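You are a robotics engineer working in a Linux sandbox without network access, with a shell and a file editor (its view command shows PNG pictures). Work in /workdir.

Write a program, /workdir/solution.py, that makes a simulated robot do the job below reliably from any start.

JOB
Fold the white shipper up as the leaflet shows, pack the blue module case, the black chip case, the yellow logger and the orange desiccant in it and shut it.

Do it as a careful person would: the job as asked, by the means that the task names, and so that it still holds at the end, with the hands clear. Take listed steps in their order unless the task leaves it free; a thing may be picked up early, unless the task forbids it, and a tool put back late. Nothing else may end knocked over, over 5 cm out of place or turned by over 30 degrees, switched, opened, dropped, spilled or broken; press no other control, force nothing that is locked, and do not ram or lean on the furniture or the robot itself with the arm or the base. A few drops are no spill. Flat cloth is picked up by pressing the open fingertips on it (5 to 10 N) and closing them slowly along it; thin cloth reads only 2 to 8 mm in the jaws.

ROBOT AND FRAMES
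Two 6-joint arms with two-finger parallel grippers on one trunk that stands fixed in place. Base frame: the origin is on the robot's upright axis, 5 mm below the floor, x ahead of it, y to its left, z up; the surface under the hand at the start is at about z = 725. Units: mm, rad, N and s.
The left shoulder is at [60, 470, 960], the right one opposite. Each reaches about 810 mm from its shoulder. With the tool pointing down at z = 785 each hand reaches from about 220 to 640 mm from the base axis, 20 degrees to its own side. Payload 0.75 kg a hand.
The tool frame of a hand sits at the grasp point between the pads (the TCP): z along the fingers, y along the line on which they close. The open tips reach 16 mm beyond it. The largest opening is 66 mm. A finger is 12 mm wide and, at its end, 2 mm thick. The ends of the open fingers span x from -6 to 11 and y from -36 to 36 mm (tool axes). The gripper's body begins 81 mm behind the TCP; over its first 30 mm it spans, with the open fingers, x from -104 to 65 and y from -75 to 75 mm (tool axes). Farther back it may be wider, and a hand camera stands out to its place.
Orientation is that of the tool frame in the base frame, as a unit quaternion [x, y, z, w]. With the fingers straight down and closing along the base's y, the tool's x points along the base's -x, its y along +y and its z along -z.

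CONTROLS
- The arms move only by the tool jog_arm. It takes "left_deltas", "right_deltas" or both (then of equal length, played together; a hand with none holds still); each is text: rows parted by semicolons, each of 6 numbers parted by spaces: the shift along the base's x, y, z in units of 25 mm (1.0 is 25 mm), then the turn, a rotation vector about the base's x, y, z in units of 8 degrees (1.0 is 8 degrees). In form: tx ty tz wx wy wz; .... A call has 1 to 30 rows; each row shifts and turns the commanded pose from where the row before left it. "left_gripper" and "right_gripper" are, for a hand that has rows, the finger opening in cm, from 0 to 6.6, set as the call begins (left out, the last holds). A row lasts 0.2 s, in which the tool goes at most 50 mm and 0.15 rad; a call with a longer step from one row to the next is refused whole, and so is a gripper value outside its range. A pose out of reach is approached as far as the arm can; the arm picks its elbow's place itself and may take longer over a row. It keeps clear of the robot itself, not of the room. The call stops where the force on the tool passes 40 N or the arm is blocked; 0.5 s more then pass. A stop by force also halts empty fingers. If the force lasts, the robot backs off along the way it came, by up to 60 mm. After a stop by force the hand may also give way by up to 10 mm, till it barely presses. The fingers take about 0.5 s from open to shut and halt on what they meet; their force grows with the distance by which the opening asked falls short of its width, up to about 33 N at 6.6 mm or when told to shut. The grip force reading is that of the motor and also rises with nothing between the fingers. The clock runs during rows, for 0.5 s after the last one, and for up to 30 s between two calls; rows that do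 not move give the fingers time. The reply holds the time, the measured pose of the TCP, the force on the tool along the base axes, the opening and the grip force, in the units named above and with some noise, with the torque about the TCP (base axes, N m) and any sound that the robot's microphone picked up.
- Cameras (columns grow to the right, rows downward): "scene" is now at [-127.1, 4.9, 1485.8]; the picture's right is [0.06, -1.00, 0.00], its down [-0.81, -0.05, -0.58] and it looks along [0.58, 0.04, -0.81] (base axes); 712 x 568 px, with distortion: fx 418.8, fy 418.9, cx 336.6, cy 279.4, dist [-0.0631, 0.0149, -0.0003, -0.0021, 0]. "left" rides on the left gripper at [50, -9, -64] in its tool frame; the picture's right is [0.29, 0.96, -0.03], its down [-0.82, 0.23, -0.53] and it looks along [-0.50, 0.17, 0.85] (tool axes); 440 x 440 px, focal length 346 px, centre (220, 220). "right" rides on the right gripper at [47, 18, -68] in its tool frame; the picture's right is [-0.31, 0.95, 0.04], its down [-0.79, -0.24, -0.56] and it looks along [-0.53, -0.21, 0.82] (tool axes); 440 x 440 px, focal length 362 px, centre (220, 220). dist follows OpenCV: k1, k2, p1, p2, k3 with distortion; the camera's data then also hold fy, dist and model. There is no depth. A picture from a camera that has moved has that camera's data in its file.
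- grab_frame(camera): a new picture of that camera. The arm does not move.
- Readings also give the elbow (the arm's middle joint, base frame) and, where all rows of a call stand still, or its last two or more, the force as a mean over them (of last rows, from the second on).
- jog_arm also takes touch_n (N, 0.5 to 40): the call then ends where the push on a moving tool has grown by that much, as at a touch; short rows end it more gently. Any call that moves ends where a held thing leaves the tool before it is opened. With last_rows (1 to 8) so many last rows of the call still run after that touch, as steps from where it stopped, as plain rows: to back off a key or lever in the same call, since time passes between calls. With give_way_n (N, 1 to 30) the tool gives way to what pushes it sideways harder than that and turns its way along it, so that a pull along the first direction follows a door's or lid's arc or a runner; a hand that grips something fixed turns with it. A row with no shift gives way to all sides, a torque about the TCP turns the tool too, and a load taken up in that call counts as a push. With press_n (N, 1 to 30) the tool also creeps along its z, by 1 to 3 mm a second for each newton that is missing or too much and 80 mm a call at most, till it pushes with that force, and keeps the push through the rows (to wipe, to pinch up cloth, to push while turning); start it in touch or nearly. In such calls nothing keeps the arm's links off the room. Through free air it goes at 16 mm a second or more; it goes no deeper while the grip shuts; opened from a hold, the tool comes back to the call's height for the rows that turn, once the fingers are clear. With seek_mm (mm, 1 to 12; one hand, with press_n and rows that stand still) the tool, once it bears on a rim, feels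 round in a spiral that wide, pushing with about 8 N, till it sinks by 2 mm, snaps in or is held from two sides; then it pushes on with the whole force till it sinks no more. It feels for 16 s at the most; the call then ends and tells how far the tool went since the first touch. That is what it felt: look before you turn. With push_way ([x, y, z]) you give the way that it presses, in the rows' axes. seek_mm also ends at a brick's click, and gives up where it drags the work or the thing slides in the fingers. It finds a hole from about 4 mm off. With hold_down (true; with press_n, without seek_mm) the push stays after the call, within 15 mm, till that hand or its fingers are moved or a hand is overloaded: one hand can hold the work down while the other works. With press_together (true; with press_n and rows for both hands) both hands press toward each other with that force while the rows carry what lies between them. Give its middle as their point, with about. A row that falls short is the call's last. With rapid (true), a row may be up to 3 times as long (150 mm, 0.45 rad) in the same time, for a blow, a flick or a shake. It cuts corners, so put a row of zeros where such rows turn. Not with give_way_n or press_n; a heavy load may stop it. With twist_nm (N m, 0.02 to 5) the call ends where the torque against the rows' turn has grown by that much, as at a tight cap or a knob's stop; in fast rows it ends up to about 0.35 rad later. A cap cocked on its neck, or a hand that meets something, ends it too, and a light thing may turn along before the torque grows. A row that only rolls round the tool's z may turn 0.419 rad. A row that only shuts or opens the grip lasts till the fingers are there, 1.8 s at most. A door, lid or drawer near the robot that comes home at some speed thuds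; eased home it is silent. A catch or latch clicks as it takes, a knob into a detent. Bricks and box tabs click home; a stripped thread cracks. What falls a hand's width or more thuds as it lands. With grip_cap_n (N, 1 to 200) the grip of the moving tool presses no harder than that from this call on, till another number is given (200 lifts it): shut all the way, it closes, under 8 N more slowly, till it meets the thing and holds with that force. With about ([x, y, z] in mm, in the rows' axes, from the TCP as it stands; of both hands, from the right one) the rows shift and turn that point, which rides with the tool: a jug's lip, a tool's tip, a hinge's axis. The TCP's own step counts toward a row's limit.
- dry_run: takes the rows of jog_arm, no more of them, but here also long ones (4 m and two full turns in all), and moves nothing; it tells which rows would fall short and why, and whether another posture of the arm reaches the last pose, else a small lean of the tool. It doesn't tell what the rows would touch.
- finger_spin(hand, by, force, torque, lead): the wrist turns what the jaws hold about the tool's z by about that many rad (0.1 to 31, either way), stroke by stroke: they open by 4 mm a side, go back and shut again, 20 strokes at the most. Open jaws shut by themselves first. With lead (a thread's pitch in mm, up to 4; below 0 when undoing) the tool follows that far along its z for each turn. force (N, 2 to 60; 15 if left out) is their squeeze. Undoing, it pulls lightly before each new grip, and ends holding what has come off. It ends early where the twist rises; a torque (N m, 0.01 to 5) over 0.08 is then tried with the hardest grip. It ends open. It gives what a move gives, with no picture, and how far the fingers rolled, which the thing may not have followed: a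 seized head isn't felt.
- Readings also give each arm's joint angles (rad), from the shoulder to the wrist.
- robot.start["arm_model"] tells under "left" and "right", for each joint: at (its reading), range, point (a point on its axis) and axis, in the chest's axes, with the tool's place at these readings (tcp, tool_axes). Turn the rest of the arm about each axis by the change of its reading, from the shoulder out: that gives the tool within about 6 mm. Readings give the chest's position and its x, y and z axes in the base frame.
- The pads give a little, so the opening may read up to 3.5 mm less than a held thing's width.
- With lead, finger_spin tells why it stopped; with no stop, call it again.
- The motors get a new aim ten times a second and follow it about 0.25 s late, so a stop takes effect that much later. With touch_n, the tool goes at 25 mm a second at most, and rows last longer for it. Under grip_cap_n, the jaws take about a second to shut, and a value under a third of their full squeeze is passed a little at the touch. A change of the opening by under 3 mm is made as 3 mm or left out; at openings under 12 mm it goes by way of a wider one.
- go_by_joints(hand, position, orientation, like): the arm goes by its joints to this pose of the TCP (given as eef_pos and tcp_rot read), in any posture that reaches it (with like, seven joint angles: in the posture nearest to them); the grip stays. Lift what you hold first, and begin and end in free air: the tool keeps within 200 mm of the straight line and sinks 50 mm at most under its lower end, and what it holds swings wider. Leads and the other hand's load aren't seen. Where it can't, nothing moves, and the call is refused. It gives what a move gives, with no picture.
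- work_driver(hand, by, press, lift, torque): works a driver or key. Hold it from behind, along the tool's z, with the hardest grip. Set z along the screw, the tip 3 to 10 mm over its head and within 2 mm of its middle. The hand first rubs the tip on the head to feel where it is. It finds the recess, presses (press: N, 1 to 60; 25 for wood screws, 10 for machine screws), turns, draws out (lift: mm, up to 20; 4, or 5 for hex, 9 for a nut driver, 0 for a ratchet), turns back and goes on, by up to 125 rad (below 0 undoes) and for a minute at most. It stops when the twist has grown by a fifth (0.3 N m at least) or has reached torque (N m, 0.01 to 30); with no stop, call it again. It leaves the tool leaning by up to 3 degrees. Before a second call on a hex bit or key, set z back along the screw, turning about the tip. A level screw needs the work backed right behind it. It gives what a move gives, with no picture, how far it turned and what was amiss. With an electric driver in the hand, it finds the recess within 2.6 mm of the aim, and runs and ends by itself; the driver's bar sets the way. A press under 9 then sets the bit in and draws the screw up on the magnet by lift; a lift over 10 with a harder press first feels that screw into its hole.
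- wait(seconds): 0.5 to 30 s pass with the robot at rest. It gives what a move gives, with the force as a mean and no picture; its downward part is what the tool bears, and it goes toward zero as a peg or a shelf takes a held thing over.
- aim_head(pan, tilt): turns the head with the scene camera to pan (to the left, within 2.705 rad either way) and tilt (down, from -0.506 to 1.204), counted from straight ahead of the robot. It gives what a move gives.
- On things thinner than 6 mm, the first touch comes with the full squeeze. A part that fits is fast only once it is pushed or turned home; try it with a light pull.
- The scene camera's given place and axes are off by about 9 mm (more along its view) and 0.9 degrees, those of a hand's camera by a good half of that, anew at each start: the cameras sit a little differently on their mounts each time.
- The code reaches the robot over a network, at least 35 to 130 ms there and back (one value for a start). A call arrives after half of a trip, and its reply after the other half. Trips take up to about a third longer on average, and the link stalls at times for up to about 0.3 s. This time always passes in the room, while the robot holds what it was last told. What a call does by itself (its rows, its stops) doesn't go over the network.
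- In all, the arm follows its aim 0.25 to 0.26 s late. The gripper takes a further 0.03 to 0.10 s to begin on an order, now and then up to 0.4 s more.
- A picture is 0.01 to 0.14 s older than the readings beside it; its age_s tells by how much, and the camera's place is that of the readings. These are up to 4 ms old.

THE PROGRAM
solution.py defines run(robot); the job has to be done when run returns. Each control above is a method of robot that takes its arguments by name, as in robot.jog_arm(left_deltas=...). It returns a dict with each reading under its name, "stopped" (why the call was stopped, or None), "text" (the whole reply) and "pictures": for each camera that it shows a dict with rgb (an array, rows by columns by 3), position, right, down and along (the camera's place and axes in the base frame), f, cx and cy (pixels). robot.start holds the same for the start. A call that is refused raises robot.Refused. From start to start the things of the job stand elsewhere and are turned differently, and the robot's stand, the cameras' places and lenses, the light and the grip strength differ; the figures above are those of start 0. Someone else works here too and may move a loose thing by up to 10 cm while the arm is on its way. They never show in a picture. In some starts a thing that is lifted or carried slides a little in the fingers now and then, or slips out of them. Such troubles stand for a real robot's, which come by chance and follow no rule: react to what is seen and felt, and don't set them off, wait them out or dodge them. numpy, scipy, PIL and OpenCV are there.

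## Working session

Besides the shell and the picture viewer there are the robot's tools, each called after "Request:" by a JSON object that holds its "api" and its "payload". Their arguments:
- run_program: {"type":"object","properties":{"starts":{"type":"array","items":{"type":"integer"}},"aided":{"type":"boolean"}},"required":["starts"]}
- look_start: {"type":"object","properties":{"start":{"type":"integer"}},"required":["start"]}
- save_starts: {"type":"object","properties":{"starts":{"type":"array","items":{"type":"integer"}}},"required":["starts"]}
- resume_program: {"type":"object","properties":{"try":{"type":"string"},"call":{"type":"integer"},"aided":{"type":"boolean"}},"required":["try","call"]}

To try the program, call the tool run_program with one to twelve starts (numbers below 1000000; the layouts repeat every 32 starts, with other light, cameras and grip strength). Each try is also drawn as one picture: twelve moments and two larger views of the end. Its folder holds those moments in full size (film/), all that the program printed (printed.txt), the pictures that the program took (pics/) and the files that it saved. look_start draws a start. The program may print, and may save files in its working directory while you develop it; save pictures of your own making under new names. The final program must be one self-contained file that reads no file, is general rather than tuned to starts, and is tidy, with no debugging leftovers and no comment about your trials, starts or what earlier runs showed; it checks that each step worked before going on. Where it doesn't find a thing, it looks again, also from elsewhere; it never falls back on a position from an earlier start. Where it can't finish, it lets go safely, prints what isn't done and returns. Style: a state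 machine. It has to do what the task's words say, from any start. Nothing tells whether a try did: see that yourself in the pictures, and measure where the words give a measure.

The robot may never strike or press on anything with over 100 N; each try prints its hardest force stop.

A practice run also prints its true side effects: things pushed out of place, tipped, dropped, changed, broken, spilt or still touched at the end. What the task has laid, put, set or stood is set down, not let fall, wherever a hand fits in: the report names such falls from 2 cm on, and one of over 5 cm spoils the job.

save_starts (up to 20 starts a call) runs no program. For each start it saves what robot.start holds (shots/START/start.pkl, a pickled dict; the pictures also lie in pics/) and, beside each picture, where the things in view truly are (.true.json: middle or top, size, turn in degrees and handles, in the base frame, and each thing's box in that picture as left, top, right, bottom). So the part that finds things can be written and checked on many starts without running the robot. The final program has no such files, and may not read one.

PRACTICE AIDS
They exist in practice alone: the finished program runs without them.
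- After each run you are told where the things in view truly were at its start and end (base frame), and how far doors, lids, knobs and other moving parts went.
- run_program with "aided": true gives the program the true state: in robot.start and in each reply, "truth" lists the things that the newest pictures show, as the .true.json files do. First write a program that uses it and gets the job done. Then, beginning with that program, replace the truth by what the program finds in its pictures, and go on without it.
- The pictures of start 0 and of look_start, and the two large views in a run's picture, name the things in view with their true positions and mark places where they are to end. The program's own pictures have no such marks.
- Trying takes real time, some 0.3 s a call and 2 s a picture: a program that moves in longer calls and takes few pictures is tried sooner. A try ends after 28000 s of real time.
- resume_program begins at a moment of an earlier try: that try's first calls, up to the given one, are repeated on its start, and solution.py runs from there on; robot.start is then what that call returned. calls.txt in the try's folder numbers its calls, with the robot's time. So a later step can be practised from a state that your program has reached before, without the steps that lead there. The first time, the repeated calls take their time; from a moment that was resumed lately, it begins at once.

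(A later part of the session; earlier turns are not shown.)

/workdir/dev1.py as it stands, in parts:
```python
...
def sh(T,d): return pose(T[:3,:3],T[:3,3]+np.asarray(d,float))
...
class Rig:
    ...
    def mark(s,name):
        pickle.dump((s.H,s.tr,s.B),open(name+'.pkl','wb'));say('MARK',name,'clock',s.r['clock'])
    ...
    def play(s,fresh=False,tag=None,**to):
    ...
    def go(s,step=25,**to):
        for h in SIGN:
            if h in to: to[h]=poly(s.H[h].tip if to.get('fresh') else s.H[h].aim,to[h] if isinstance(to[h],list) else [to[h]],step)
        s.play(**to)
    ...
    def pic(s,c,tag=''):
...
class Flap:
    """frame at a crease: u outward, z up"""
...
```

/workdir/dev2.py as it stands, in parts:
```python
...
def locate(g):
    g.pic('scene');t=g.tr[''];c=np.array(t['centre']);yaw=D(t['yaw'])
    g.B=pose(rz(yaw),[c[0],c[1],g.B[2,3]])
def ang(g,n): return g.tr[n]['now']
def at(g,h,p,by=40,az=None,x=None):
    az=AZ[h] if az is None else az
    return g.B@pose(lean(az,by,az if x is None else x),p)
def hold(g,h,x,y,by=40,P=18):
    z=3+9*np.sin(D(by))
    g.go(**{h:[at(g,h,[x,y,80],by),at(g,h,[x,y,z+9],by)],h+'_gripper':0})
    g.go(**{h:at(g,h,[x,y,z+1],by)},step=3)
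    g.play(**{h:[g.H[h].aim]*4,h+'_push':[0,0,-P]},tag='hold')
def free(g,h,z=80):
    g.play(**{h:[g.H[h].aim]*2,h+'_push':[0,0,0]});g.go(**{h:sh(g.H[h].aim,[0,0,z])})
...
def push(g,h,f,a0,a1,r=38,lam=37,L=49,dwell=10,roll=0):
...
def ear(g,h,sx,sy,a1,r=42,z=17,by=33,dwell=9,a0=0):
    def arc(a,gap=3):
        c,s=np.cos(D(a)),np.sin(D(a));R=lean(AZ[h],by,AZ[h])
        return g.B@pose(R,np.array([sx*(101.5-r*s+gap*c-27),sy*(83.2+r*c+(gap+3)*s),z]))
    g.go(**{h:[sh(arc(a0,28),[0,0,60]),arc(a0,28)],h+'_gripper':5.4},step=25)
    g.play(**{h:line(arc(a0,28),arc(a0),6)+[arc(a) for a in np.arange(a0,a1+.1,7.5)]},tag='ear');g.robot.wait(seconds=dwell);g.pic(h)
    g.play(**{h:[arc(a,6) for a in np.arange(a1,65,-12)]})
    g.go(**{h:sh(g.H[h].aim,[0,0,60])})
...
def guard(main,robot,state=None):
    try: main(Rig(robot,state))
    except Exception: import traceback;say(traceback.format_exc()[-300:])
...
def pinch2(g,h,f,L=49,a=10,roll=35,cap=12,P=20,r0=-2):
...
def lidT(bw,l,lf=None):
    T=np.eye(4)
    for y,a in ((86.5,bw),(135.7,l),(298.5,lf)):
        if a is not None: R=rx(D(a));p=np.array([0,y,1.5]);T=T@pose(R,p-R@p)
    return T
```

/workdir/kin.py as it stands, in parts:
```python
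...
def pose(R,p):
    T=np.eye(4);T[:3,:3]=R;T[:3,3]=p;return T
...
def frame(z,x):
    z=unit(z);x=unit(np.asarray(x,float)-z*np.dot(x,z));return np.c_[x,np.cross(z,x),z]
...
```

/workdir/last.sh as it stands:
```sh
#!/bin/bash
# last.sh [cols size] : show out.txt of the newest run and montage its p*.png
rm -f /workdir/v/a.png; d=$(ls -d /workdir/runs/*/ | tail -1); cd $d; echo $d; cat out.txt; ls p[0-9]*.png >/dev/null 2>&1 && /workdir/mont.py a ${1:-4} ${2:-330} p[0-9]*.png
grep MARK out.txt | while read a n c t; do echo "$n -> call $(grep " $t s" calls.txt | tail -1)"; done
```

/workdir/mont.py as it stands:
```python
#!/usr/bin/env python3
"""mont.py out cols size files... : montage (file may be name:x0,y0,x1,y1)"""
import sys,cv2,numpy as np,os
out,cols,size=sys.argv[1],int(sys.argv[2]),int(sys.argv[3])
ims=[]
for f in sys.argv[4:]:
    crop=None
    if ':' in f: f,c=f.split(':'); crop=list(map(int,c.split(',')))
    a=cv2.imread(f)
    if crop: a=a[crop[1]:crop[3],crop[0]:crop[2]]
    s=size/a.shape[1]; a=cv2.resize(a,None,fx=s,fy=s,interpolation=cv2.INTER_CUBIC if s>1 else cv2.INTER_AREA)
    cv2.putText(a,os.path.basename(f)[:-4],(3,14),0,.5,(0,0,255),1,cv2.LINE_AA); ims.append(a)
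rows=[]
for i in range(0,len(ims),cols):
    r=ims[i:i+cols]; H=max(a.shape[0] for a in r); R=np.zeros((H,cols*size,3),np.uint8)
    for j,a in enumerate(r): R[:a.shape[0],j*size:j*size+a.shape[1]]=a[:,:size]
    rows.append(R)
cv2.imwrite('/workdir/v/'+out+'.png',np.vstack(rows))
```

View /workdir/v/a.png

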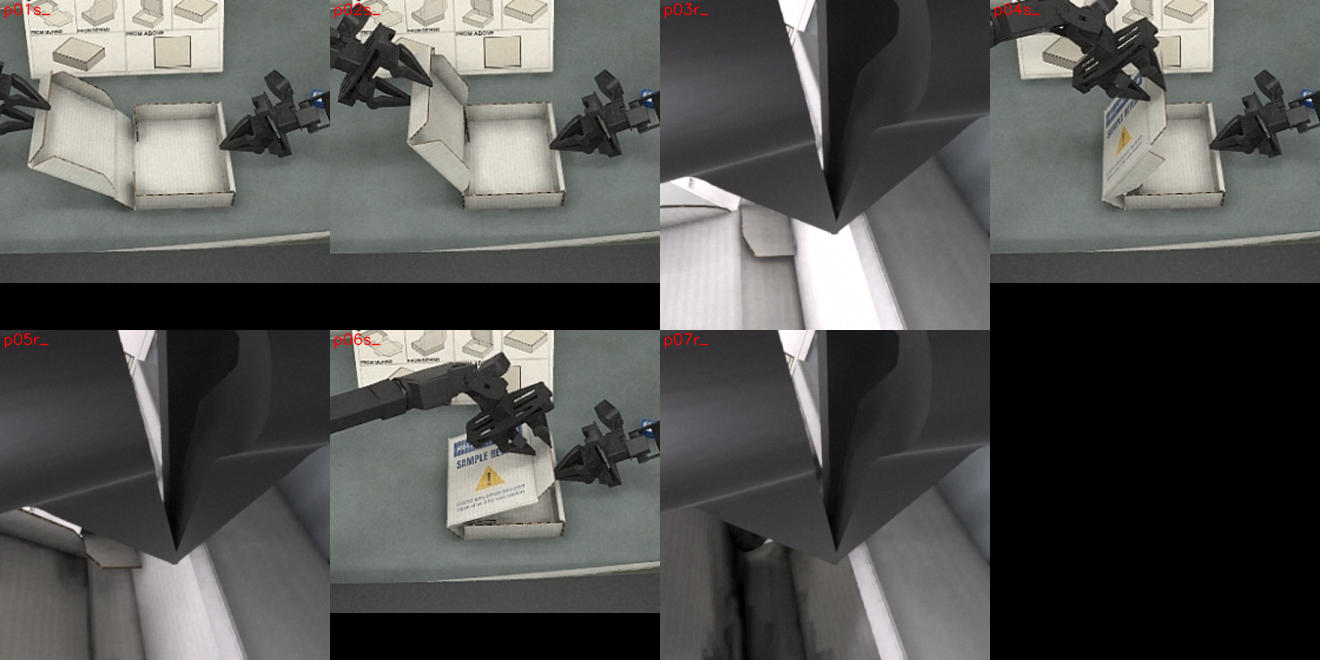

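```bash
cd /workdir && cat > solution.py <<'E'
import sys; sys.path.insert(0,'/workdir')
from dev2 import *
def main(g):
    K=lambda bw,l,by,s=278,d=0,w=66:at(g,'left',app(lidT(bw,l),[0,s,d]),by,90,180)@pose(np.eye(3),[0,-w/2,0])
    def path(*P,n=12): return [K(*(np.array(a)+(np.array(b)-a)*(i+1)/n)) for a,b in zip(P,P[1:]) for i in range(n)]
    g.go(left=K(31,1,60))
    g.play(left=path((31,1,60),(40,10,60),n=6)+path((40,10,60),(90,15,43),n=20),tag='a');g.pic('scene')
    g.play(left=path((90,15,43),(90,45,35)),tag='b');g.pic('scene');g.mark('b')
    g.play(left=path((90,45,35),(90,70,35)),tag='c');g.pic('scene');g.pic('right');g.mark('c')
    g.play(right=[g.R.aim]*2,right_push=[0,0,0]);g.go(right=[sh(g.R.aim,[0,0,8]),sh(g.R.aim,[0,-90,20])]);g.go(right=at(g,'right',[0,-160,80],60,-90,-90),right_gripper=6.6);g.pic('right')
    g.play(left=path((90,70,35),(90,80,35),n=6),tag='d');g.pic('scene');g.pic('right')
    g.play(left=path((90,80,35),(90,90,35),n=6),tag='e');g.pic('scene');g.pic('right')
    g.play(left=[g.L.aim]*4,left_push=[0,0,-15],tag='press');g.robot.wait(seconds=10);g.pic('scene');g.mark('shut')
    free(g,'left',70);g.robot.wait(seconds=5);g.pic('scene');g.pic('right')
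def run(robot): guard(main,robot,'047_start7/ridge')
E
```

```text
(no output)
```

Request:
{"api": "resume_program", "payload": {"try": "047_start7", "call": 286, "aided": true}}

```text
start 7: the program ran to its end; ended at 731 s after 26 calls; force stops 0; side effects: none; picture: runs/050_start7/film.png
truly, at the start (base frame, mm): white shipper middle [443.0, -56.0, 717.0], turned 11.0 degrees; blue module case middle [545.0, -388.0, 723.0], turned -109.0 degrees; white shipper inside top [443.0, -55.0, 718.0], turned 11.0 degrees; black chip case middle [335.0, 446.0, 724.0], turned 71.0 degrees; yellow logger middle [459.0, -474.0, 724.0], turned 98.0 degrees; orange desiccant middle [458.0, 402.0, 724.0], turned -28.0 degrees; white shipper left front ear middle [340.0, -190.0, 717.0], turned to -0.0 degrees (shut 90.0, open 0.0); white shipper front wall middle [463.0, -166.0, 717.0], turned to -0.0 degrees (shut 90.0, open 0.0); white shipper wall top middle [469.0, -193.0, 717.0], turned to -0.0 degrees (shut 90.0, open 0.0); white shipper inner wall middle [474.0, -220.0, 717.0], turned to -0.0 degrees (shut 90.0, open 0.0); white shipper left side middle [319.0, -80.0, 717.0], turned to 0.0 degrees (shut 90.0, open 0.0); white shipper lid middle [403.0, 157.0, 717.0], turned to 0.0 degrees (shut 90.0, open 0.0); white shipper lid flap middle [384.0, 257.0, 717.0], turned to 0.0 degrees (shut 90.0, open 0.0); white shipper left lid wing middle [288.0, 139.0, 717.0], turned to 0.0 degrees (shut 90.0, open 0.0); white shipper back wall middle [422.0, 53.0, 717.0], turned to -0.0 degrees (shut 90.0, open 0.0); white shipper right lid wing middle [516.0, 182.0, 717.0], turned to 0.0 degrees (shut 90.0, open 0.0)
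truly, at the end (base frame, mm): white shipper middle [413.0, -73.0, 717.0], turned 2.0 degrees; blue module case middle [545.0, -388.0, 723.0], turned -109.0 degrees; white shipper inside top [413.0, -71.0, 718.0], turned 2.0 degrees; black chip case middle [335.0, 446.0, 724.0], turned 71.0 degrees; yellow logger middle [459.0, -474.0, 724.0], turned 98.0 degrees; white shipper wall top middle [415.0, -156.0, 766.0], turned to 90.2 degrees (shut 90.0, open 0.0); white shipper front wall middle [416.0, -159.0, 741.0], turned to 89.4 degrees (shut 90.0, open 0.0); white shipper inner wall middle [415.0, -152.0, 742.0], turned to 89.0 degrees (shut 90.0, open 0.0); white shipper lid flap middle [411.0, -21.0, 903.0], turned to 96.5 degrees (shut 90.0, open 0.0); white shipper lid middle [410.0, 21.0, 833.0], turned to 55.7 degrees (shut 90.0, open 0.0); white shipper right lid wing middle [504.0, 5.0, 831.0], turned to 99.5 degrees (shut 90.0, open 0.0); white shipper left lid wing middle [316.0, -1.0, 831.0], turned to 97.6 degrees (shut 90.0, open 0.0); white shipper left side middle [311.0, -76.0, 741.0], turned to 89.5 degrees (shut 90.0, open 0.0); white shipper right side middle [514.0, -69.0, 741.0], turned to 89.7 degrees (shut 90.0, open 0.0); white shipper right back ear middle [484.0, 13.0, 741.0], turned to 89.1 degrees (shut 90.0, open 0.0); white shipper left back ear middle [336.0, 9.0, 742.0], turned to 88.2 degrees (shut 90.0, open 0.0)
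truly, parts that move: white shipper left front ear turns from 90 (shut) to 0 (open) degrees: -0 at the start, -0 to -0 on the way, -0 at the end; white shipper front wall turns from 90 (shut) to 0 (open) degrees: -0 at the start, -0 to 89.9 on the way, 89.4 at the end; white shipper wall top turns from 90 (shut) to 0 (open) degrees: -0 at the start, -0 to 91.7 on the way, 90.2 at the end; white shipper inner wall turns from 90 (shut) to 0 (open) degrees: -0 at the start, -0 to 91 on the way, 89 at the end; white shipper left side turns from 90 (shut) to 0 (open) degrees: 0 at the start, 0 to 89.5 on the way, 89.5 at the end; white shipper lid turns from 90 (shut) to 0 (open) degrees: 0 at the start, -0.8 to 91.9 on the way, 55.7 at the end; white shipper lid flap turns from 90 (shut) to 0 (open) degrees: 0 at the start, 0 to 96.9 on the way, 96.5 at the end; white shipper left lid wing turns from 90 (shut) to 0 (open) degrees: 0 at the start, 0 to 97.6 on the way, 97.6 at the end
```

```bash
cd /workdir && ./last.sh
```

```text
/workdir/runs/050_start7/
a l aim [ -0.  27. 211.] err [ 4.6  2.4 -2.2] F [-7.  8. -1.] w 65.9
   pic 1 s  [410.0, -55.0, 717.0] 1.0 0 bw=90.5 fw=89.9 iw=89.0 llw=97.6 ls=89.4 l=12.6 lf=96.9 rlw=99.6 rs=89.4 wt=91.5
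b l aim [  0.  -40.1 171.3] err [ 6.   3.1 -0.1] F [-8. 13.  0.] w 65.9
   pic 2 s  [410.0, -56.0, 717.0] 1.0 0 bw=90.6 fw=89.9 iw=88.9 llw=97.6 ls=89.4 l=43.1 lf=96.9 rlw=99.6 rs=89.4 wt=91.6
MARK b clock 694.4
c l aim [ -0.  -73.7 119.7] err [6.5 1.6 2.7] F [-2.  4.  3.] w 65.9
   pic 3 s  [410.0, -56.0, 717.0] 1.0 0 bw=90.5 fw=89.9 iw=88.9 llw=97.6 ls=89.4 l=68.8 lf=96.8 rbe=96.7 rlw=99.5 rs=89.4 wt=91.7
   pic 4 r  [410.0, -56.0, 717.0] 1.0 0 bw=90.5 fw=89.9 iw=88.9 llw=97.6 ls=89.4 l=68.8 lf=96.8 rs=89.4 wt=91.7
MARK c clock 697.8
   pic 5 r  [410.0, -56.0, 717.0] 1.0 0 bw=90.5 fw=89.4 iw=88.9 lbe=90.1 llw=97.6 ls=89.4 l=68.9 lf=95.9 rbe=96.7 rlw=99.5 rs=89.4 wt=90.3
d l aim [  0.  -80.4  95.8] err [ 7.4 -1.9 10.8] F [-7. 13.  8.] w 65.7
   pic 6 s  [412.0, -63.0, 717.0] 1.0 0 bw=90.5 fw=89.4 iw=88.9 lbe=90.1 llw=97.6 ls=89.4 l=75.3 lf=95.7 rbe=96.7 rlw=99.5 rs=89.4 wt=90.2
   pic 7 r  [412.0, -63.0, 717.0] 1.0 0 bw=90.5 fw=89.4 iw=88.9 llw=97.6 ls=89.4 l=75.3 lf=95.7 rlw=99.5 rs=89.4 wt=90.2
e l aim [ -0.  -82.8  71.1] err [10.8 -9.6 37.1] F [-8. 14. 20.] w 65.0
   pic 8 s  [416.0, -74.0, 717.0] 1.0 0 bw=90.6 fw=89.4 iw=88.9 llw=97.6 ls=89.4 l=75.3 lf=95.7 rlw=99.5 rs=89.4 wt=90.2
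   pic 9 r  [416.0, -74.0, 717.0] 1.0 0 bw=90.6 fw=89.4 iw=88.9 llw=97.6 ls=89.4 l=75.3 lf=95.7 rs=89.4 wt=90.2
  !! None ['left hand out of reach, approached as far as the arm can: row 4 (row 4: joint 2 at its end (1 is at the shoulder); short by 11.0 mm and 0.017 rad)']
press l aim [ -0.  -82.8  71.1] err [ 3.2  1.  -2.6] F [ 2. -3. 10.] w 65.2
   pic 10 s  bw=90.5 fw=89.4 iw=89.0 llw=97.6 ls=89.5 l=91.9 lf=96.6 rs=89.7 wt=90.2
MARK shut clock 710.9
   pic 11 s  [413.0, -73.0, 717.0] 2.0 0 bw=51.2 fw=89.4 iw=89.0 llw=97.6 ls=89.5 l=55.7 lf=96.5 rs=89.7 wt=90.2
   pic 12 r  [413.0, -73.0, 717.0] 2.0 0 fw=89.4 iw=89.0 lbe=88.2 llw=97.6 ls=89.5 l=55.7 lf=96.5 rbe=89.1 rlw=99.5 rs=89.7 wt=90.2
b -> call 290 694.4 s jog_arm
c -> call 292 697.8 s jog_arm
shut -> call 305 710.9 s jog_arm
```

View /workdir/v/a.png

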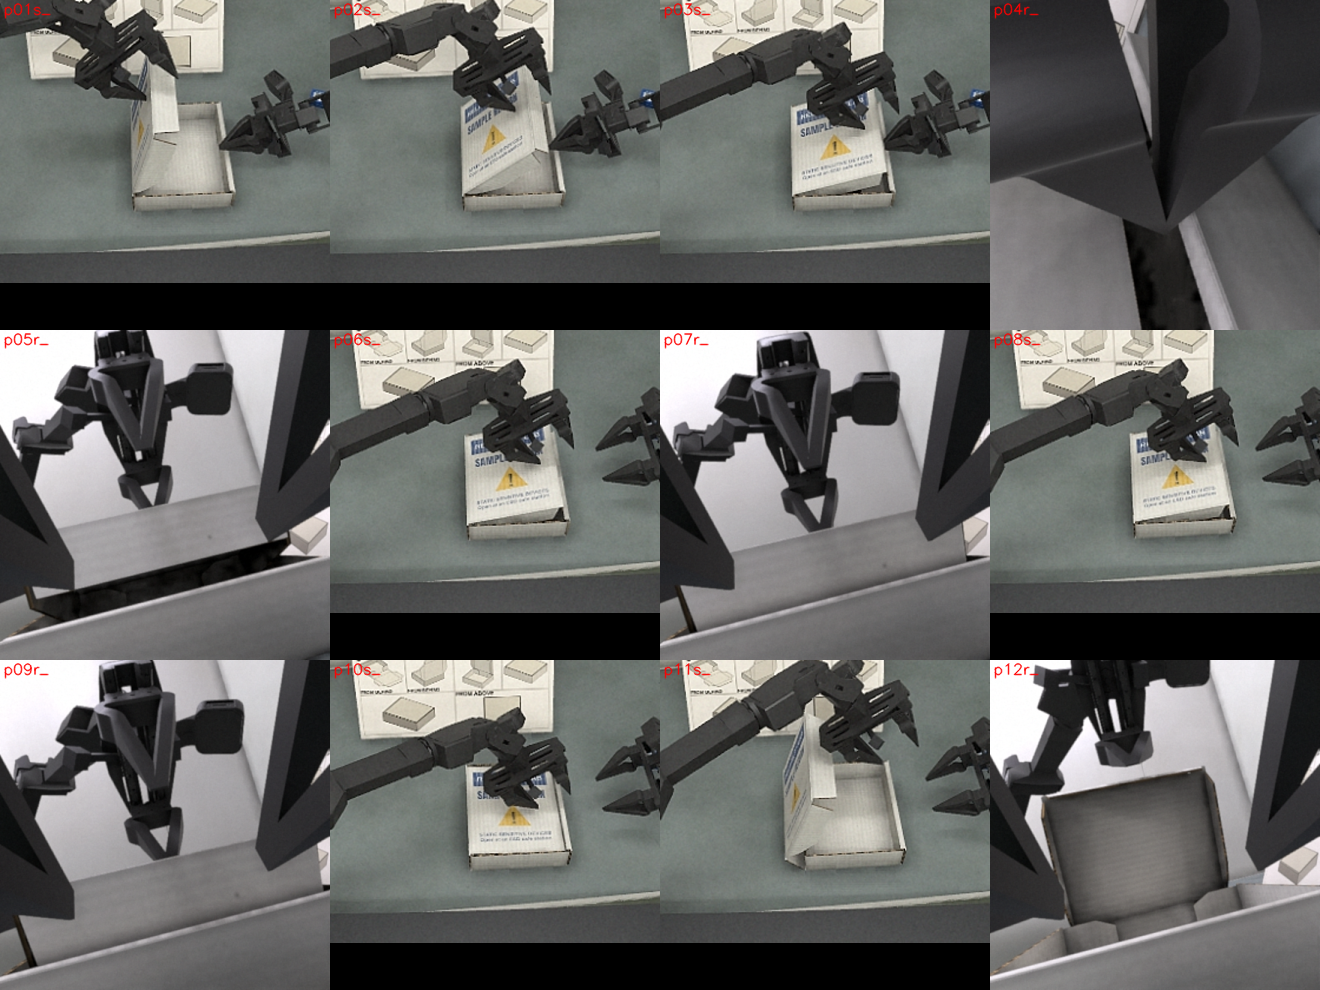

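```bash
cd /workdir
ls runs/037_start7 runs/041_start7; for r in 036 037 041 045; do echo == $r; cat runs/${r}_start7/out.txt | cut -c1-170 | tail -32; done
```

```text
runs/037_start7:
calls.txt
film
film.png
flap.pkl
lp.pkl
out.txt
p01l_.png
p02l_.png
p03s_.png
p04l_.png
p05l_.png
p06s_.png
p07l_.png
p08l_.png
p09s_.png
p10l_.png
p11s_.png
p12l_.png
p13s_.png
p14l_.png
p15s_.png
pics
printed.txt
solution.py
wings.pkl

runs/041_start7:
calls.txt
film
film.png
lid.pkl
out.txt
p01s_.png
p02l_.png
p03s_.png
p04l_.png
p05s_.png
p06s_.png
pics
printed.txt
solution.py
== 036
   pic 4 l  [417.0, -57.0, 717.0] 0.0 0 iw=97.7 lbe=74.4 ls=89.0 rbe=76.1 rlw=21.3 rs=89.0
  !! None ['left hand out of reach, approached as far as the arm can: row 3 (row 3: joint 6 at its end (1 is at the shoulder); short by 3.0 mm and 0.035 rad)']
  !! None ['left hand out of reach, approached as far as the arm can: row 16 (row 16: joint 6 at its end (1 is at the shoulder); short by 5.0 mm and 0.017 rad)']
  cmd 162 meas 80.1 r 73.0 [ 4.6 -2.6 -3.8]
  !! None ['left hand out of reach, approached as far as the arm can: row 4 (row 4: joint 6 at its end (1 is at the shoulder); short by 5.0 mm and 0.017 rad)']
  cmd 174 meas 80.2 r 73.0 [ 3.  -0.8 -1.8]
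  cmd 186 meas 80.8 r 72.0 [-4.1  2.6  2.5]
  cmd 198 meas 78.2 r 66.0 [-4.7  2.6  3. ]
  !! None ['left hand out of reach, approached as far as the arm can: row 3 (row 3: joint 6 at its end (1 is at the shoulder); short by 5.0 mm and 0.017 rad)']
  cmd 210 meas 76.4 r 68.0 [-3.1  1.8  2.1]
  cmd 222 meas 72.2 r 62.0 [-3.7  3.1  4.7]
   pic 5 l  [417.0, -57.0, 717.0] 0.0 0 iw=97.7 lbe=74.4 ls=89.0 rbe=76.1 rlw=21.3 rs=88.9
   pic 6 s  [417.0, -57.0, 717.0] 0.0 0 iw=97.7 lbe=74.4 ls=89.0 rbe=76.1 rlw=21.3 rs=88.9 wt=81.3
press l aim [-109.   255.     2.3] err [34.2  2.  70.4] F [ 1. -0.  2.] w 65.9
roll l aim [-99.1 255.   19.7] err [25.2  4.4 59. ] F [-5.  3.  1.] w 0.0
   pic 7 l  [417.0, -57.0, 717.0] 0.0 0 fw=89.5 iw=97.7 lbe=74.4 ls=89.0 rlw=21.3 rs=88.9 wt=81.3
   pic 8 l  [417.0, -57.0, 717.0] 0.0 0 iw=97.7 lbe=74.4 ls=89.0 rbe=76.1 rlw=21.3 rs=88.9
  !! None ['left hand out of reach, approached as far as the arm can: row 19 (row 19: joint 4 at its end (1 is at the shoulder); short by 5.0 mm and 0.017 rad)']
  cmd 162 meas 111.1 r 111.0 [-3.4  4.   3.1]
  cmd 174 meas 114.8 r 105.0 [-3.4  2.   3.6]
  !! None ['left hand out of reach, approached as far as the arm can: row 3 (row 3: joint 4 at its end (1 is at the shoulder); short by 4.0 mm and 0.017 rad)']
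  cmd 186 meas 114.8 r 105.0 [-3.5  3.4  3. ]
  cmd 198 meas 116.5 r 101.0 [-1.8  3.   3.5]
  cmd 210 meas 114.9 r 96.0 [ 1.1 -1.7  2.6]
  cmd 222 meas 114.9 r 89.0 [ 1.  -0.6  3.2]
   pic 9 l  [417.0, -57.0, 717.0] 0.0 0 fw=89.5 iw=97.8 lbe=74.4 ls=88.9 rbe=76.1 rlw=21.3 rs=88.9 wt=81.3
   pic 10 s  [417.0, -57.0, 717.0] 0.0 0 fw=89.5 iw=97.8 lbe=74.4 ls=88.9 rbe=76.1 rlw=21.3 rs=88.9 wt=81.3
MARK wings clock 438.6
 None or (q-s.off<LO).any() or (q-s.off>HI).any(): raise ValueError(f'unreachable {s.h} {T[:3,3]} {q}')
                                                              ^^^^^^^^^^^^^^^^^^^^^^^^^^^^^^^^^^^^^^^^^^^^^^^^^^^^
ValueError: unreachable left [409.8 258.2 804.3] [ 0.4  0.4  2.  -2.9 -0.7 -3.1]

== 037
press l aim [  0.  309.9   2.3] err [ 0.8 -1.7  0.8] F [-3.  2. 27.] w 65.7
roll l aim [  0.  299.9  19.6] err [-0.  -1.6  0.5] F [-3.  6. 28.] w 54.5
   pic 1 l  [416.0, -57.0, 717.0] -1.0 0 fw=89.5 iw=97.7 lbe=74.4 ls=89.0 lf=54.2 rbe=76.1 wt=81.4
   pic 2 l  [416.0, -58.0, 717.0] -2.0 0 fw=89.5 iw=97.7 lbe=74.4 lf=23.1 rbe=76.1 rs=89.0 wt=81.4
   pic 3 s  [416.0, -58.0, 717.0] -2.0 0 fw=89.5 iw=97.7 lbe=74.4 lf=23.1 rbe=76.1 wt=81.4
press l aim [109.  235.    2.3] err [ 1.2 -1.4  1.8] F [ 7. -3. 27.] w 65.9
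roll l aim [ 99.1 235.   19.7] err [0.1 0.1 0.6] F [ 8. -5. 12.] w 49.3
   pic 4 l  [416.0, -58.0, 717.0] 0.0 0 lbe=74.4 lf=23.1 rbe=76.1 rlw=49.3 rs=89.0 wt=81.3
   pic 5 l  [415.0, -59.0, 717.0] 0.0 0 lbe=74.4 lf=23.1 rbe=76.1 rlw=21.5 rs=89.0 wt=81.3
   pic 6 s  [415.0, -59.0, 717.0] 0.0 0 lbe=74.4 lf=23.1 rbe=76.1 rlw=21.5 rs=89.0 wt=81.3
press l aim [-109.   235.     2.3] err [-1.2  0.   0.5] F [-4.  6. 31.] w 65.9
roll l aim [-99.1 235.   19.7] err [ 5.6  4.4 -8.9] F [-0.  2. 12.] w 15.5
   pic 7 l  [406.0, -54.0, 717.0] 1.0 0 fw=89.5 lbe=74.4 llw=0.6 ls=89.0 lf=23.1 rbe=76.1 rlw=21.5 wt=81.3
   pic 8 l  [405.0, -53.0, 717.0] 1.0 0 fw=89.5 lbe=74.4 llw=0.6 ls=89.0 lf=23.1 rbe=76.1 rlw=21.5 wt=81.3
   pic 9 s  [405.0, -53.0, 717.0] 1.0 0 fw=89.5 lbe=74.4 llw=0.6 ls=89.0 lf=23.1 rbe=76.1 rlw=21.5 wt=81.3
hold r aim [ -0.  162.    9.8] err [-1.6  3.4 -1.5] F [-2. -1. 24.] w 0.0
MARK lp clock 399.1
  cmd 160 meas 138.5 r 28.0 [ 3.  -0.4  7.4]
  cmd 172 meas 160.9 r 27.0 [ 2.9 -0.9  5.9]
   pic 10 l  [405.0, -53.0, 717.0] 1.0 0 iw=97.7 lbe=74.4 llw=0.6 ls=89.0 lf=23.1 rbe=76.0 rlw=166.5 rs=88.9
   pic 11 s  [405.0, -53.0, 717.0] 1.0 0 fw=89.5 iw=97.7 lbe=74.4 llw=0.6 ls=89.0 lf=23.1 rbe=76.0 rlw=99.7 rs=88.9 wt=81.3
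  cmd 160 meas 153.8 r 29.0 [-4.   2.1  3.6]
  cmd 166.15297618629845 meas 165.2 r 29.0 [-3.9  2.2  5. ]
   pic 12 l  [405.0, -53.0, 717.0] 1.0 0 fw=89.5 iw=97.7 lbe=74.4 ls=89.0 lf=23.1 rbe=76.0 rlw=99.7 rs=88.9 wt=81.3
   pic 13 s  [405.0, -53.0, 717.0] 1.0 0 fw=89.5 iw=97.7 lbe=74.4 ls=89.0 lf=23.1 rbe=76.0 rlw=99.7 rs=88.9 wt=81.3
MARK wings clock 455.4
  cmd 165 meas 162.3 r 35.0 [-4.   5.2  5.5]
  cmd 167.70703045012303 meas 166.3 r 35.0 [-0.9  2.1  4.1]
   pic 14 l  [405.0, -53.0, 717.0] 1.0 0 fw=89.5 iw=97.8 lbe=74.3 ls=88.9 lf=161.5 rlw=99.7 rs=88.9 wt=81.3
   pic 15 s  [405.0, -53.0, 717.0] 1.0 0 fw=89.5 iw=97.8 lbe=74.3 ls=88.9 lf=96.8 rlw=99.7 rs=88.9 wt=81.3
MARK flap clock 485.7
== 041
   pic 1 s  [405.0, -52.0, 717.0] 1.0 0 fw=89.5 iw=97.8 lbe=74.3 ls=88.9 lf=96.8 rbe=76.0 rlw=99.7 rs=88.9 wt=81.3
down [-16.3   3.9  -2.2  65.9]
press [-16.9   3.8  -2.2  65.9]
shut [-14.7   3.9  -2.2  55.9]
roll [-14.9   5.1  34.2  50.5]
   pic 2 l  [404.0, -53.0, 717.0] 1.0 0 fw=89.5 iw=97.8 lbe=74.3 llw=50.7 ls=88.9 lf=96.7 rs=88.9 wt=81.3
eased [-14.9   5.6  34.7  50.5]
   pic 3 s  [405.0, -53.0, 717.0] 1.0 0 fw=89.5 iw=97.8 lbe=74.3 llw=22.9 ls=88.9 lf=96.7 rbe=76.0 rs=88.9 wt=81.3
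hold r aim [ -0.  162.    9.8] err [-2.   3.4 -2.2] F [-1.  2. 19.] w 0.0
  cmd 155 meas 146.7 r 26.0 [-7.8  1.7  8.4]
  cmd 163.324920702261 meas 159.4 r 26.0 [-6.2  2.7  8.4]
   pic 4 l  [405.0, -54.0, 717.0] 1.0 0 iw=97.8 lbe=74.3 llw=163.4 ls=88.9 lf=96.7 rbe=76.0 rlw=99.6 rs=88.9
   pic 5 s  [405.0, -54.0, 717.0] 1.0 0 fw=89.5 iw=97.8 lbe=74.3 llw=97.7 ls=88.9 lf=96.7 rbe=76.0 rlw=99.6 rs=88.9 wt=81.3
   pic 6 s  [405.0, -53.0, 717.0] 1.0 0 fw=89.5 iw=97.8 lbe=74.3 llw=97.7 ls=88.9 lf=96.7 rs=88.9 wt=81.3
MARK lid clock 550.3
== 045
hold r aim [ -0.  -25.    7.4] err [-1.2  2.  -1.9] F [-3. -4. 22.] w 0.0
ear l aim [-55.7  46.7  17. ] err [33.3 23.4 -2.3] F [-4. 23.  5.] w 55.0
   pic 1 l  [411.0, -59.0, 717.0] 1.0 0 fw=89.5 iw=97.8 lbe=104.8 llw=97.7 ls=88.9 rfe=89.6 rlw=99.6 rs=88.9 wt=81.3
ear l aim [55.7 46.7 17. ] err [ 3.   3.4 -1. ] F [-9. 10.  3.] w 54.9
   pic 2 l  [411.0, -59.0, 717.0] 1.0 0 fw=89.5 iw=97.8 lbe=74.5 ls=88.9 rbe=162.1 rfe=89.6 rlw=99.6 rs=88.9 wt=81.3
   pic 3 s  [411.0, -59.0, 717.0] 1.0 0 fw=89.5 iw=97.8 lbe=74.5 ls=88.9 rbe=96.8 rfe=89.6 rlw=99.6 rs=88.9 wt=81.3
MARK be clock 602.2
lift l aim [  0.  222.2 157.1] err [-1.2 -0.7 -3.4] F [-6. 11. -3.] w 2.2
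   pic 4 s  [411.0, -58.0, 717.0] 1.0 0 fw=89.5 iw=97.8 llw=97.7 ls=88.5 l=31.4 lf=92.4 rbe=96.7 rfe=89.6 rlw=99.6 rs=88.9 wt=81.2
   pic 5 s  [411.0, -58.0, 717.0] 1.0 0 fw=89.5 iw=97.8 lbe=74.5 ls=88.6 l=10.8 lf=93.5 rbe=96.7 rfe=89.6 rs=88.9 wt=81.2
MARK up clock 623.4
in l aim [  0. 259.  32.] err [-0.5  1.6 -1.1] F [-6.  6.  9.] w 65.4
   pic 6 l  [411.0, -58.0, 717.0] 1.0 0 fw=89.5 iw=97.8 llw=97.7 ls=88.6 l=12.1 lf=99.3 rfe=89.6 rlw=99.6 rs=88.9 wt=81.2
a l aim [  0.  148.3 195.8] err [ 0.7  3.2 -5.4] F [-6.  5.  1.] w 65.9
   pic 7 s  [411.0, -58.0, 717.0] 1.0 0 fw=89.5 iw=97.8 ls=88.5 l=60.4 lf=96.9 rbe=96.7 rfe=89.6 rlw=99.6 rs=88.9 wt=81.2
b l aim [  0.   25.2 197.8] err [ 1.5 -0.1 -2.7] F [-6.  7.  0.] w 65.9
   pic 8 s  [411.0, -58.0, 717.0] 1.0 0 fw=89.5 iw=97.8 lbe=74.5 ls=88.6 l=27.9 rbe=96.7 rfe=89.6 rs=88.9 wt=81.2
MARK half clock 636.4
```

```bash
cd /workdir && for r in 029 034 035 037 041 045; do echo == $r; tail -n +3 runs/${r}_start7/solution.py; done; grep -o '"[a-z_]*":' shots/7/pics/*scene.true.json | sort | uniq -c
```

```text
== 029
def main(g):
    h='right'
    away(g,'right');hold(g,'left',0,25)
    for sx,n in ((1,'right side'),(-1,'left side')): push(g,'right',Flap(g.B,[sx*101.5,-20],90-90*sx,37,-90),ang(g,n),149);locate(g)
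    g.mark('sides')
    for sx in (-1,1): ear(g,'right',sx,-1,135)
    away(g,'right');free(g,'left');away(g,'left');locate(g);g.mark('fears')
    hold(g,'right',0,-50,30,14)
    for sx in (-1,1): ear(g,'left',sx,1,135)
    away(g,'left');free(g,'right');locate(g);g.mark('ears')
    pinch(g,h,Flap(g.B,[0,-137],-90,0.01,180),L=53,cap=13);locate(g)
    away(g,h);hold(g,'left',0,35);g.mark('fp')
    f=Flap(g.B,[0,-86.6],-90,.01,180)
    o=lambda fw,b,r=36:f.at(*roll_pt(fw,b,r),-25,-15)
    g.go(right=[f.at(112,60,-25,-15),f.at(112,20,-25,-15)],right_gripper=3);g.go(right=f.at(110,5,-25,-15),step=5)
    g.play(right=line(g.R.aim,f.at(94,5,-25,-15),4)+[o(a,12+a*.25) for a in range(0,91,5)],tag='up');g.pic(h)
    g.play(right=[o(90,b) for b in range(35,101,5)],tag='over');g.robot.wait(seconds=8);g.pic(h)
    g.play(right=[o(90-t*45,100-t*50) for t in np.linspace(0,1,8)]);g.go(right=sh(g.R.aim,[0,0,40]));g.pic('scene');g.mark('f1')
def run(robot): guard(main,robot,'021_start7/pinch')
== 034
def main(g):
    h='right'
    f=Flap(g.B,[48,-86.6],-90,-14,180)
    W=44
    I=lambda u,z:f.at(u,z,0,W/2+1)
    g.go(right=[f.at(20,125,-10),I(42,125),I(42,72)],right_gripper=W/10)
    g.go(right=[I(30,70),I(10,76),I(-8,74),I(-25,66)],step=5,tag='a')
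    g.go(right=[I(-29,52),I(-28,40),I(-22,28)],step=3,right_push=[0,0,-12],tag='d');g.pic(h)
    g.go(right=f.at(-11,24,0),right_gripper=2.5,step=8,tag='w',right_push=[0,0,-10]);g.pic(h)
    g.go(right=f.at(-6,22,0),right_gripper=1.2,step=8,tag='w',right_push=[0,0,-6]);g.pic(h)
    free(g,'left')
    K=lambda z:at(g,'left',[-46,-95,z],60,100,190)
    g.go(left=[at(g,'left',[-50,-10,110],60,100,190),K(80),K(66)],tag='k');g.pic(h);g.mark('f2')
    g.go(left=K(58),step=2,tag='k')
    for P in (12,24):
        g.play(left=[K(55)]*3,left_push=[0,0,-P],tag='p');g.pic(h)
    g.go(right=f.at(-3.5,22,0),right_gripper=0,step=8,tag='w');g.pic(h)
    for p in (6,12,18):
        w=(10+28*np.sin(D(p-5)))/np.cos(D(p))
        g.go(right=f.at(-8.5,22-(28/np.cos(D(p))-28+10*np.tan(D(p))),p,w/2),right_push=[0,0,-15],tag='r');g.pic(h)
    g.took(g.robot.wait(seconds=8));g.pic(h);g.mark('f3')
def run(robot): guard(main,robot,'029_start7/f1')
== 035
def main(g):
    h='right'
    f=Flap(g.B,[48,-86.6],-90,-14,180)
    K=lambda z,y=-95:at(g,'left',[-46,y,z],60,100,190)
    g.go(right=f.at(-3.5,22,0),right_gripper=0,step=8,tag='w',right_push=[0,0,-15]);g.pic(h)
    g.go(left=K(58),step=2,tag='k')
    g.play(left=[K(55,-92)]*3,left_push=[0,0,-28],tag='p');g.pic(h)
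    for p in (12,0,12):
        w=(10+28*np.sin(D(p-5)))/np.cos(D(p))
        g.go(right=f.at(-8.5,22-(28/np.cos(D(p))-28+10*np.tan(D(p))),p,w/2),right_push=[0,0,-18],tag='r');g.pic(h)
    g.took(g.robot.wait(seconds=8));g.pic(h);g.mark('f3')
    for P in (33,38,43,48):
        g.play(left=[K(55,-92)]*3,left_push=[0,0,-P],tag='p');g.pic(h)
        if g.r['stopped']: break
def run(robot): guard(main,robot,'034_start7/f2')
== 037
def main(g):
    h='left';away(g,'right')
    f=Flap(g.B,[0,298.5],90,.01,180)
    pinch(g,h,f,L=40.4);locate(g)
    for sx in (1,-1): pinch(g,h,Flap(g.B,[sx*97,235],90-90*sx,-5,90),L=41);locate(g)
    g.go(left=at(g,h,[0,280,80],30))
    g.go(right=at(g,'right',[0,0,110]));hold(g,'right',0,162);g.mark('lp')
    for sx,n in ((1,'right lid wing'),(-1,'left lid wing')):
        push(g,h,Flap(g.B,[sx*97,235],90-90*sx,30,90),ang(g,n),160,r=32,L=41);g.pic('scene')
    g.mark('wings')
    g.go(left=f.at(50,90,0))
    push(g,h,f,ang(g,'lid flap'),165,r=32,L=40.4);g.pic('scene');g.mark('flap')
def run(robot): guard(main,robot,'036_start7/tray')
== 041
def main(g):
    h='left';free(g,'right');g.go(right=at(g,'right',[0,0,110]));locate(g)
    sx=-1;n='left lid wing'
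    g.go(left=sh(g.L.aim,[0,0,30]))
    pinch2(g,h,Flap(g.B,[sx*97,225],90-90*sx,-.1,90),L=41,a=16);locate(g)
    g.go(left=at(g,h,[0,280,80],30))
    hold(g,'right',0,162)
    push(g,h,Flap(g.B,[sx*97,235],90-90*sx,30,90),ang(g,n),155,r=32,L=41);g.pic('scene')
    free(g,'right');g.go(right=at(g,'right',[0,-100,110]));locate(g);g.mark('lid')
def run(robot): guard(main,robot,'037_start7/flap')
== 045
def main(g):
    hold(g,'right',0,-25,22,15)
    g.go(left=at(g,'left',[0,200,110],33))
    for sx in (-1,1): ear(g,'left',sx,1,158,by=25)
    locate(g);g.mark('be')
    G=lambda t,y=328:g.B@lidT(t*.6,t*.4,97)@pose(frame([0,-1,0],[-1,0,0]),[0,y,1.5])
    g.go(left=[G(0,390),G(0)],left_gripper=3);g.play(left=[g.L.aim],left_gripper=0,grip_cap_n=12)
    g.play(left=[G(t) for t in range(0,46,3)],tag='lift');g.robot.wait(seconds=4);g.pic('scene')
    g.play(left=[G(t) for t in range(45,19,-5)]);g.play(left=[g.L.aim],left_gripper=5);g.go(left=G(20,370),grip_cap_n=200);g.pic('scene');g.mark('up')
    K=lambda bw,l,by,s=278,d=0:at(g,'left',app(lidT(bw,l),[0,s,d]),by,90,180)@pose(np.eye(3),[0,-33,0])
    g.go(left=[at(g,'left',[0,300,150],20,90,180),K(0,1,55,350),K(0,2,55)],left_gripper=6.6,tag='in');g.pic('left')
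    g.play(left=[K(t,3+.75*t,55) for t in range(0,41,2)],tag='a');g.pic('scene')
    g.play(left=[K(t,3+.75*t,55-(t-40)/2) for t in range(40,65,2)],tag='b');g.pic('scene');g.mark('half')
def run(robot): guard(main,robot,'041_start7/lid')
     10 "axis":
     15 "box":
     15 "centre":
      5 "foot_top_z":
      5 "handles":
     10 "moves":
     16 "name":
     10 "now":
     10 "pivot":
     10 "shut_open":
      6 "size":
      1 "things":
      5 "tilt":
      1 "time_s":
      1 "top":
      6 "yaw":
```

```bash
cd /workdir && cat > solution.py <<'E'
import sys; sys.path.insert(0,'/workdir')
from dev2 import *
def main(g):
    h='left'
    push(g,h,Flap(g.B,[97,235],0,30,90),21,143,r=32,L=41)
    free(g,'right');g.go(right=at(g,'right',[0,0,110]));locate(g)
    g.go(left=sh(g.L.aim,[0,0,30]))
    pinch2(g,h,Flap(g.B,[-97,225],180,-.1,90),L=41,a=16);locate(g)
    g.go(left=at(g,h,[0,280,80],30))
    hold(g,'right',0,162)
    push(g,h,Flap(g.B,[-97,235],180,30,90),22,143,r=32,L=41)
    f=Flap(g.B,[0,298.5],90,.01,180)
    g.go(left=f.at(50,90,0))
    push(g,h,f,23,115,r=32,L=40.4)
    free(g,'right');g.go(right=at(g,'right',[0,-25,110]));locate(g);g.mark('lid')
    hold(g,'right',0,-25,22,15)
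    g.go(left=at(g,'left',[0,200,110],33))
    for sx in (-1,1): ear(g,'left',sx,1,152,by=42,a0=60)
    g.go(left=at(g,'left',[0,250,110],33));free(g,'right',70);locate(g)
    R=lambda z:at(g,'right',[0,-72,z],64,-90,180)
    g.go(right=[at(g,'right',[0,-90,110],30,-90,180),R(85),R(62)]);g.go(right=R(53),step=3)
    g.play(right=[R(53)]*4,right_push=[0,0,-20],tag='ridge');locate(g);g.mark('ridge')
    lf=ang(g,'lid flap')
    G=lambda t,y=328:g.B@lidT(t*.8,t*.2,lf)@pose(frame([0,-1,0],[-1,0,0]),[0,y,1.5])
    g.go(left=[G(0,390),G(0)],left_gripper=3);g.play(left=[g.L.aim],left_gripper=0,grip_cap_n=12)
    g.play(left=[G(t) for t in range(0,70,3)],tag='lift');g.robot.wait(seconds=4);g.pic('scene')
    g.play(left=[G(t) for t in range(70,29,-5)]);g.play(left=[g.L.aim],left_gripper=5);g.go(left=G(30,370),grip_cap_n=200);g.pic('scene');g.mark('up')
    K=lambda bw,l,by,s=278,d=0,w=66:at(g,'left',app(lidT(bw,l),[0,s,d]),by,90,180)@pose(np.eye(3),[0,-w/2,0])
    def path(*P,n=12): return [K(*(np.array(a)+(np.array(b)-a)*(i+1)/n)) for a,b in zip(P,P[1:]) for i in range(n)]
    g.go(left=[at(g,'left',[0,330,180],20,90,180),K(5,1,55,370),K(5,2,55)],left_gripper=6.6,tag='in')
    g.play(left=path((5,2,55),(40,10,60))+path((40,10,60),(90,15,43),n=20),tag='a');g.pic('scene')
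    g.play(left=path((90,15,43),(90,50,35)),tag='b');g.pic('scene');g.mark('b')
    g.play(right=[g.R.aim]*2,right_push=[0,0,0]);g.go(right=at(g,'right',[0,-75,56],45,-90,180));g.pic('scene')
    g.play(left=path((90,50,35),(90,70,35)),tag='c');g.pic('scene');g.mark('c')
    g.play(left=path((90,70,35),(90,82,35),n=6),tag='d');g.pic('scene');g.pic('right')
    g.go(right=[sh(g.R.aim,[0,-20,8]),sh(g.R.aim,[0,-90,20])]);g.go(right=at(g,'right',[0,-160,80],60,-90,-90),right_gripper=6.6);g.pic('right')
    g.play(left=path((90,82,35),(90,90,35),n=6),tag='e');g.pic('scene');g.pic('right')
    g.play(left=[g.L.aim]*4,left_push=[0,0,-8],tag='press');g.robot.wait(seconds=15);g.pic('scene');g.mark('shut')
    g.play(left=[g.L.aim]*4,left_push=[0,0,0]);g.go(left=sh(g.L.aim,[0,0,40]),step=3);g.pic('right');g.robot.wait(seconds=25);g.pic('scene');g.pic('right')
def run(robot): guard(main,robot,'037_start7/lp')
E
```

```text
(no output)
```

Request:
{"api": "resume_program", "payload": {"try": "037_start7", "call": 181, "aided": true}}

```text
start 7: the program ran to its end; ended at 588 s after 75 calls; force stops 0; side effects: shipper flap is still touched; shipper roll is still touched; picture: runs/051_start7/film.png
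truly, at the start (base frame, mm): white shipper middle [443.0, -56.0, 717.0], turned 11.0 degrees; blue module case middle [545.0, -388.0, 723.0], turned -109.0 degrees; white shipper inside top [443.0, -55.0, 718.0], turned 11.0 degrees; black chip case middle [335.0, 446.0, 724.0], turned 71.0 degrees; yellow logger middle [459.0, -474.0, 724.0], turned 98.0 degrees; orange desiccant middle [458.0, 402.0, 724.0], turned -28.0 degrees; white shipper left front ear middle [340.0, -190.0, 717.0], turned to -0.0 degrees (shut 90.0, open 0.0); white shipper front wall middle [463.0, -166.0, 717.0], turned to -0.0 degrees (shut 90.0, open 0.0); white shipper wall top middle [469.0, -193.0, 717.0], turned to -0.0 degrees (shut 90.0, open 0.0); white shipper inner wall middle [474.0, -220.0, 717.0], turned to -0.0 degrees (shut 90.0, open 0.0); white shipper left side middle [319.0, -80.0, 717.0], turned to 0.0 degrees (shut 90.0, open 0.0); white shipper lid middle [403.0, 157.0, 717.0], turned to 0.0 degrees (shut 90.0, open 0.0); white shipper lid flap middle [384.0, 257.0, 717.0], turned to 0.0 degrees (shut 90.0, open 0.0); white shipper left lid wing middle [288.0, 139.0, 717.0], turned to 0.0 degrees (shut 90.0, open 0.0); white shipper back wall middle [422.0, 53.0, 717.0], turned to -0.0 degrees (shut 90.0, open 0.0); white shipper right lid wing middle [516.0, 182.0, 717.0], turned to 0.0 degrees (shut 90.0, open 0.0)
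truly, at the end (base frame, mm): white shipper middle [406.0, -53.0, 717.0], turned 1.0 degrees; blue module case middle [545.0, -388.0, 723.0], turned -109.0 degrees; white shipper inside top [406.0, -52.0, 718.0], turned 1.0 degrees; black chip case middle [335.0, 446.0, 724.0], turned 71.0 degrees; yellow logger middle [459.0, -474.0, 724.0], turned 98.0 degrees; white shipper wall top middle [407.0, -136.0, 766.0], turned to 91.5 degrees (shut 90.0, open 0.0); white shipper lid flap middle [402.0, 255.0, 734.0], turned to 60.1 degrees (shut 90.0, open 0.0); white shipper front wall middle [407.0, -140.0, 741.0], turned to 89.8 degrees (shut 90.0, open 0.0); white shipper inner wall middle [407.0, -133.0, 742.0], turned to 89.0 degrees (shut 90.0, open 0.0); white shipper right front ear middle [480.0, -136.0, 742.0], turned to 89.6 degrees (shut 90.0, open 0.0); white shipper lid middle [403.0, 164.0, 717.0], turned to 0.0 degrees (shut 90.0, open 0.0); white shipper left side middle [304.0, -55.0, 741.0], turned to 89.4 degrees (shut 90.0, open 0.0); white shipper left lid wing middle [305.0, 166.0, 736.0], turned to 86.5 degrees (shut 90.0, open 0.0); white shipper right side middle [508.0, -52.0, 741.0], turned to 89.4 degrees (shut 90.0, open 0.0); white shipper right lid wing middle [501.0, 168.0, 736.0], turned to 87.0 degrees (shut 90.0, open 0.0); white shipper left back ear middle [331.0, 30.0, 742.0], turned to 88.3 degrees (shut 90.0, open 0.0)
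truly, parts that move: white shipper left front ear turns from 90 (shut) to 0 (open) degrees: -0 at the start, -31.1 to 136.2 on the way, 89.6 at the end; white shipper front wall turns from 90 (shut) to 0 (open) degrees: -0 at the start, -0.1 to 93.2 on the way, 89.8 at the end; white shipper wall top turns from 90 (shut) to 0 (open) degrees: -0 at the start, -0 to 91.5 on the way, 91.5 at the end; white shipper inner wall turns from 90 (shut) to 0 (open) degrees: -0 at the start, -0 to 125.1 on the way, 89 at the end; white shipper left side turns from 90 (shut) to 0 (open) degrees: 0 at the start, 0 to 147.4 on the way, 89.4 at the end; white shipper lid turns from 90 (shut) to 0 (open) degrees: 0 at the start, 0 to 0.2 on the way, 0 at the end; white shipper lid flap turns from 90 (shut) to 0 (open) degrees: 0 at the start, 0 to 106.7 on the way, 60.1 at the end; white shipper left lid wing turns from 90 (shut) to 0 (open) degrees: 0 at the start, 0 to 145.4 on the way, 86.5 at the end
```

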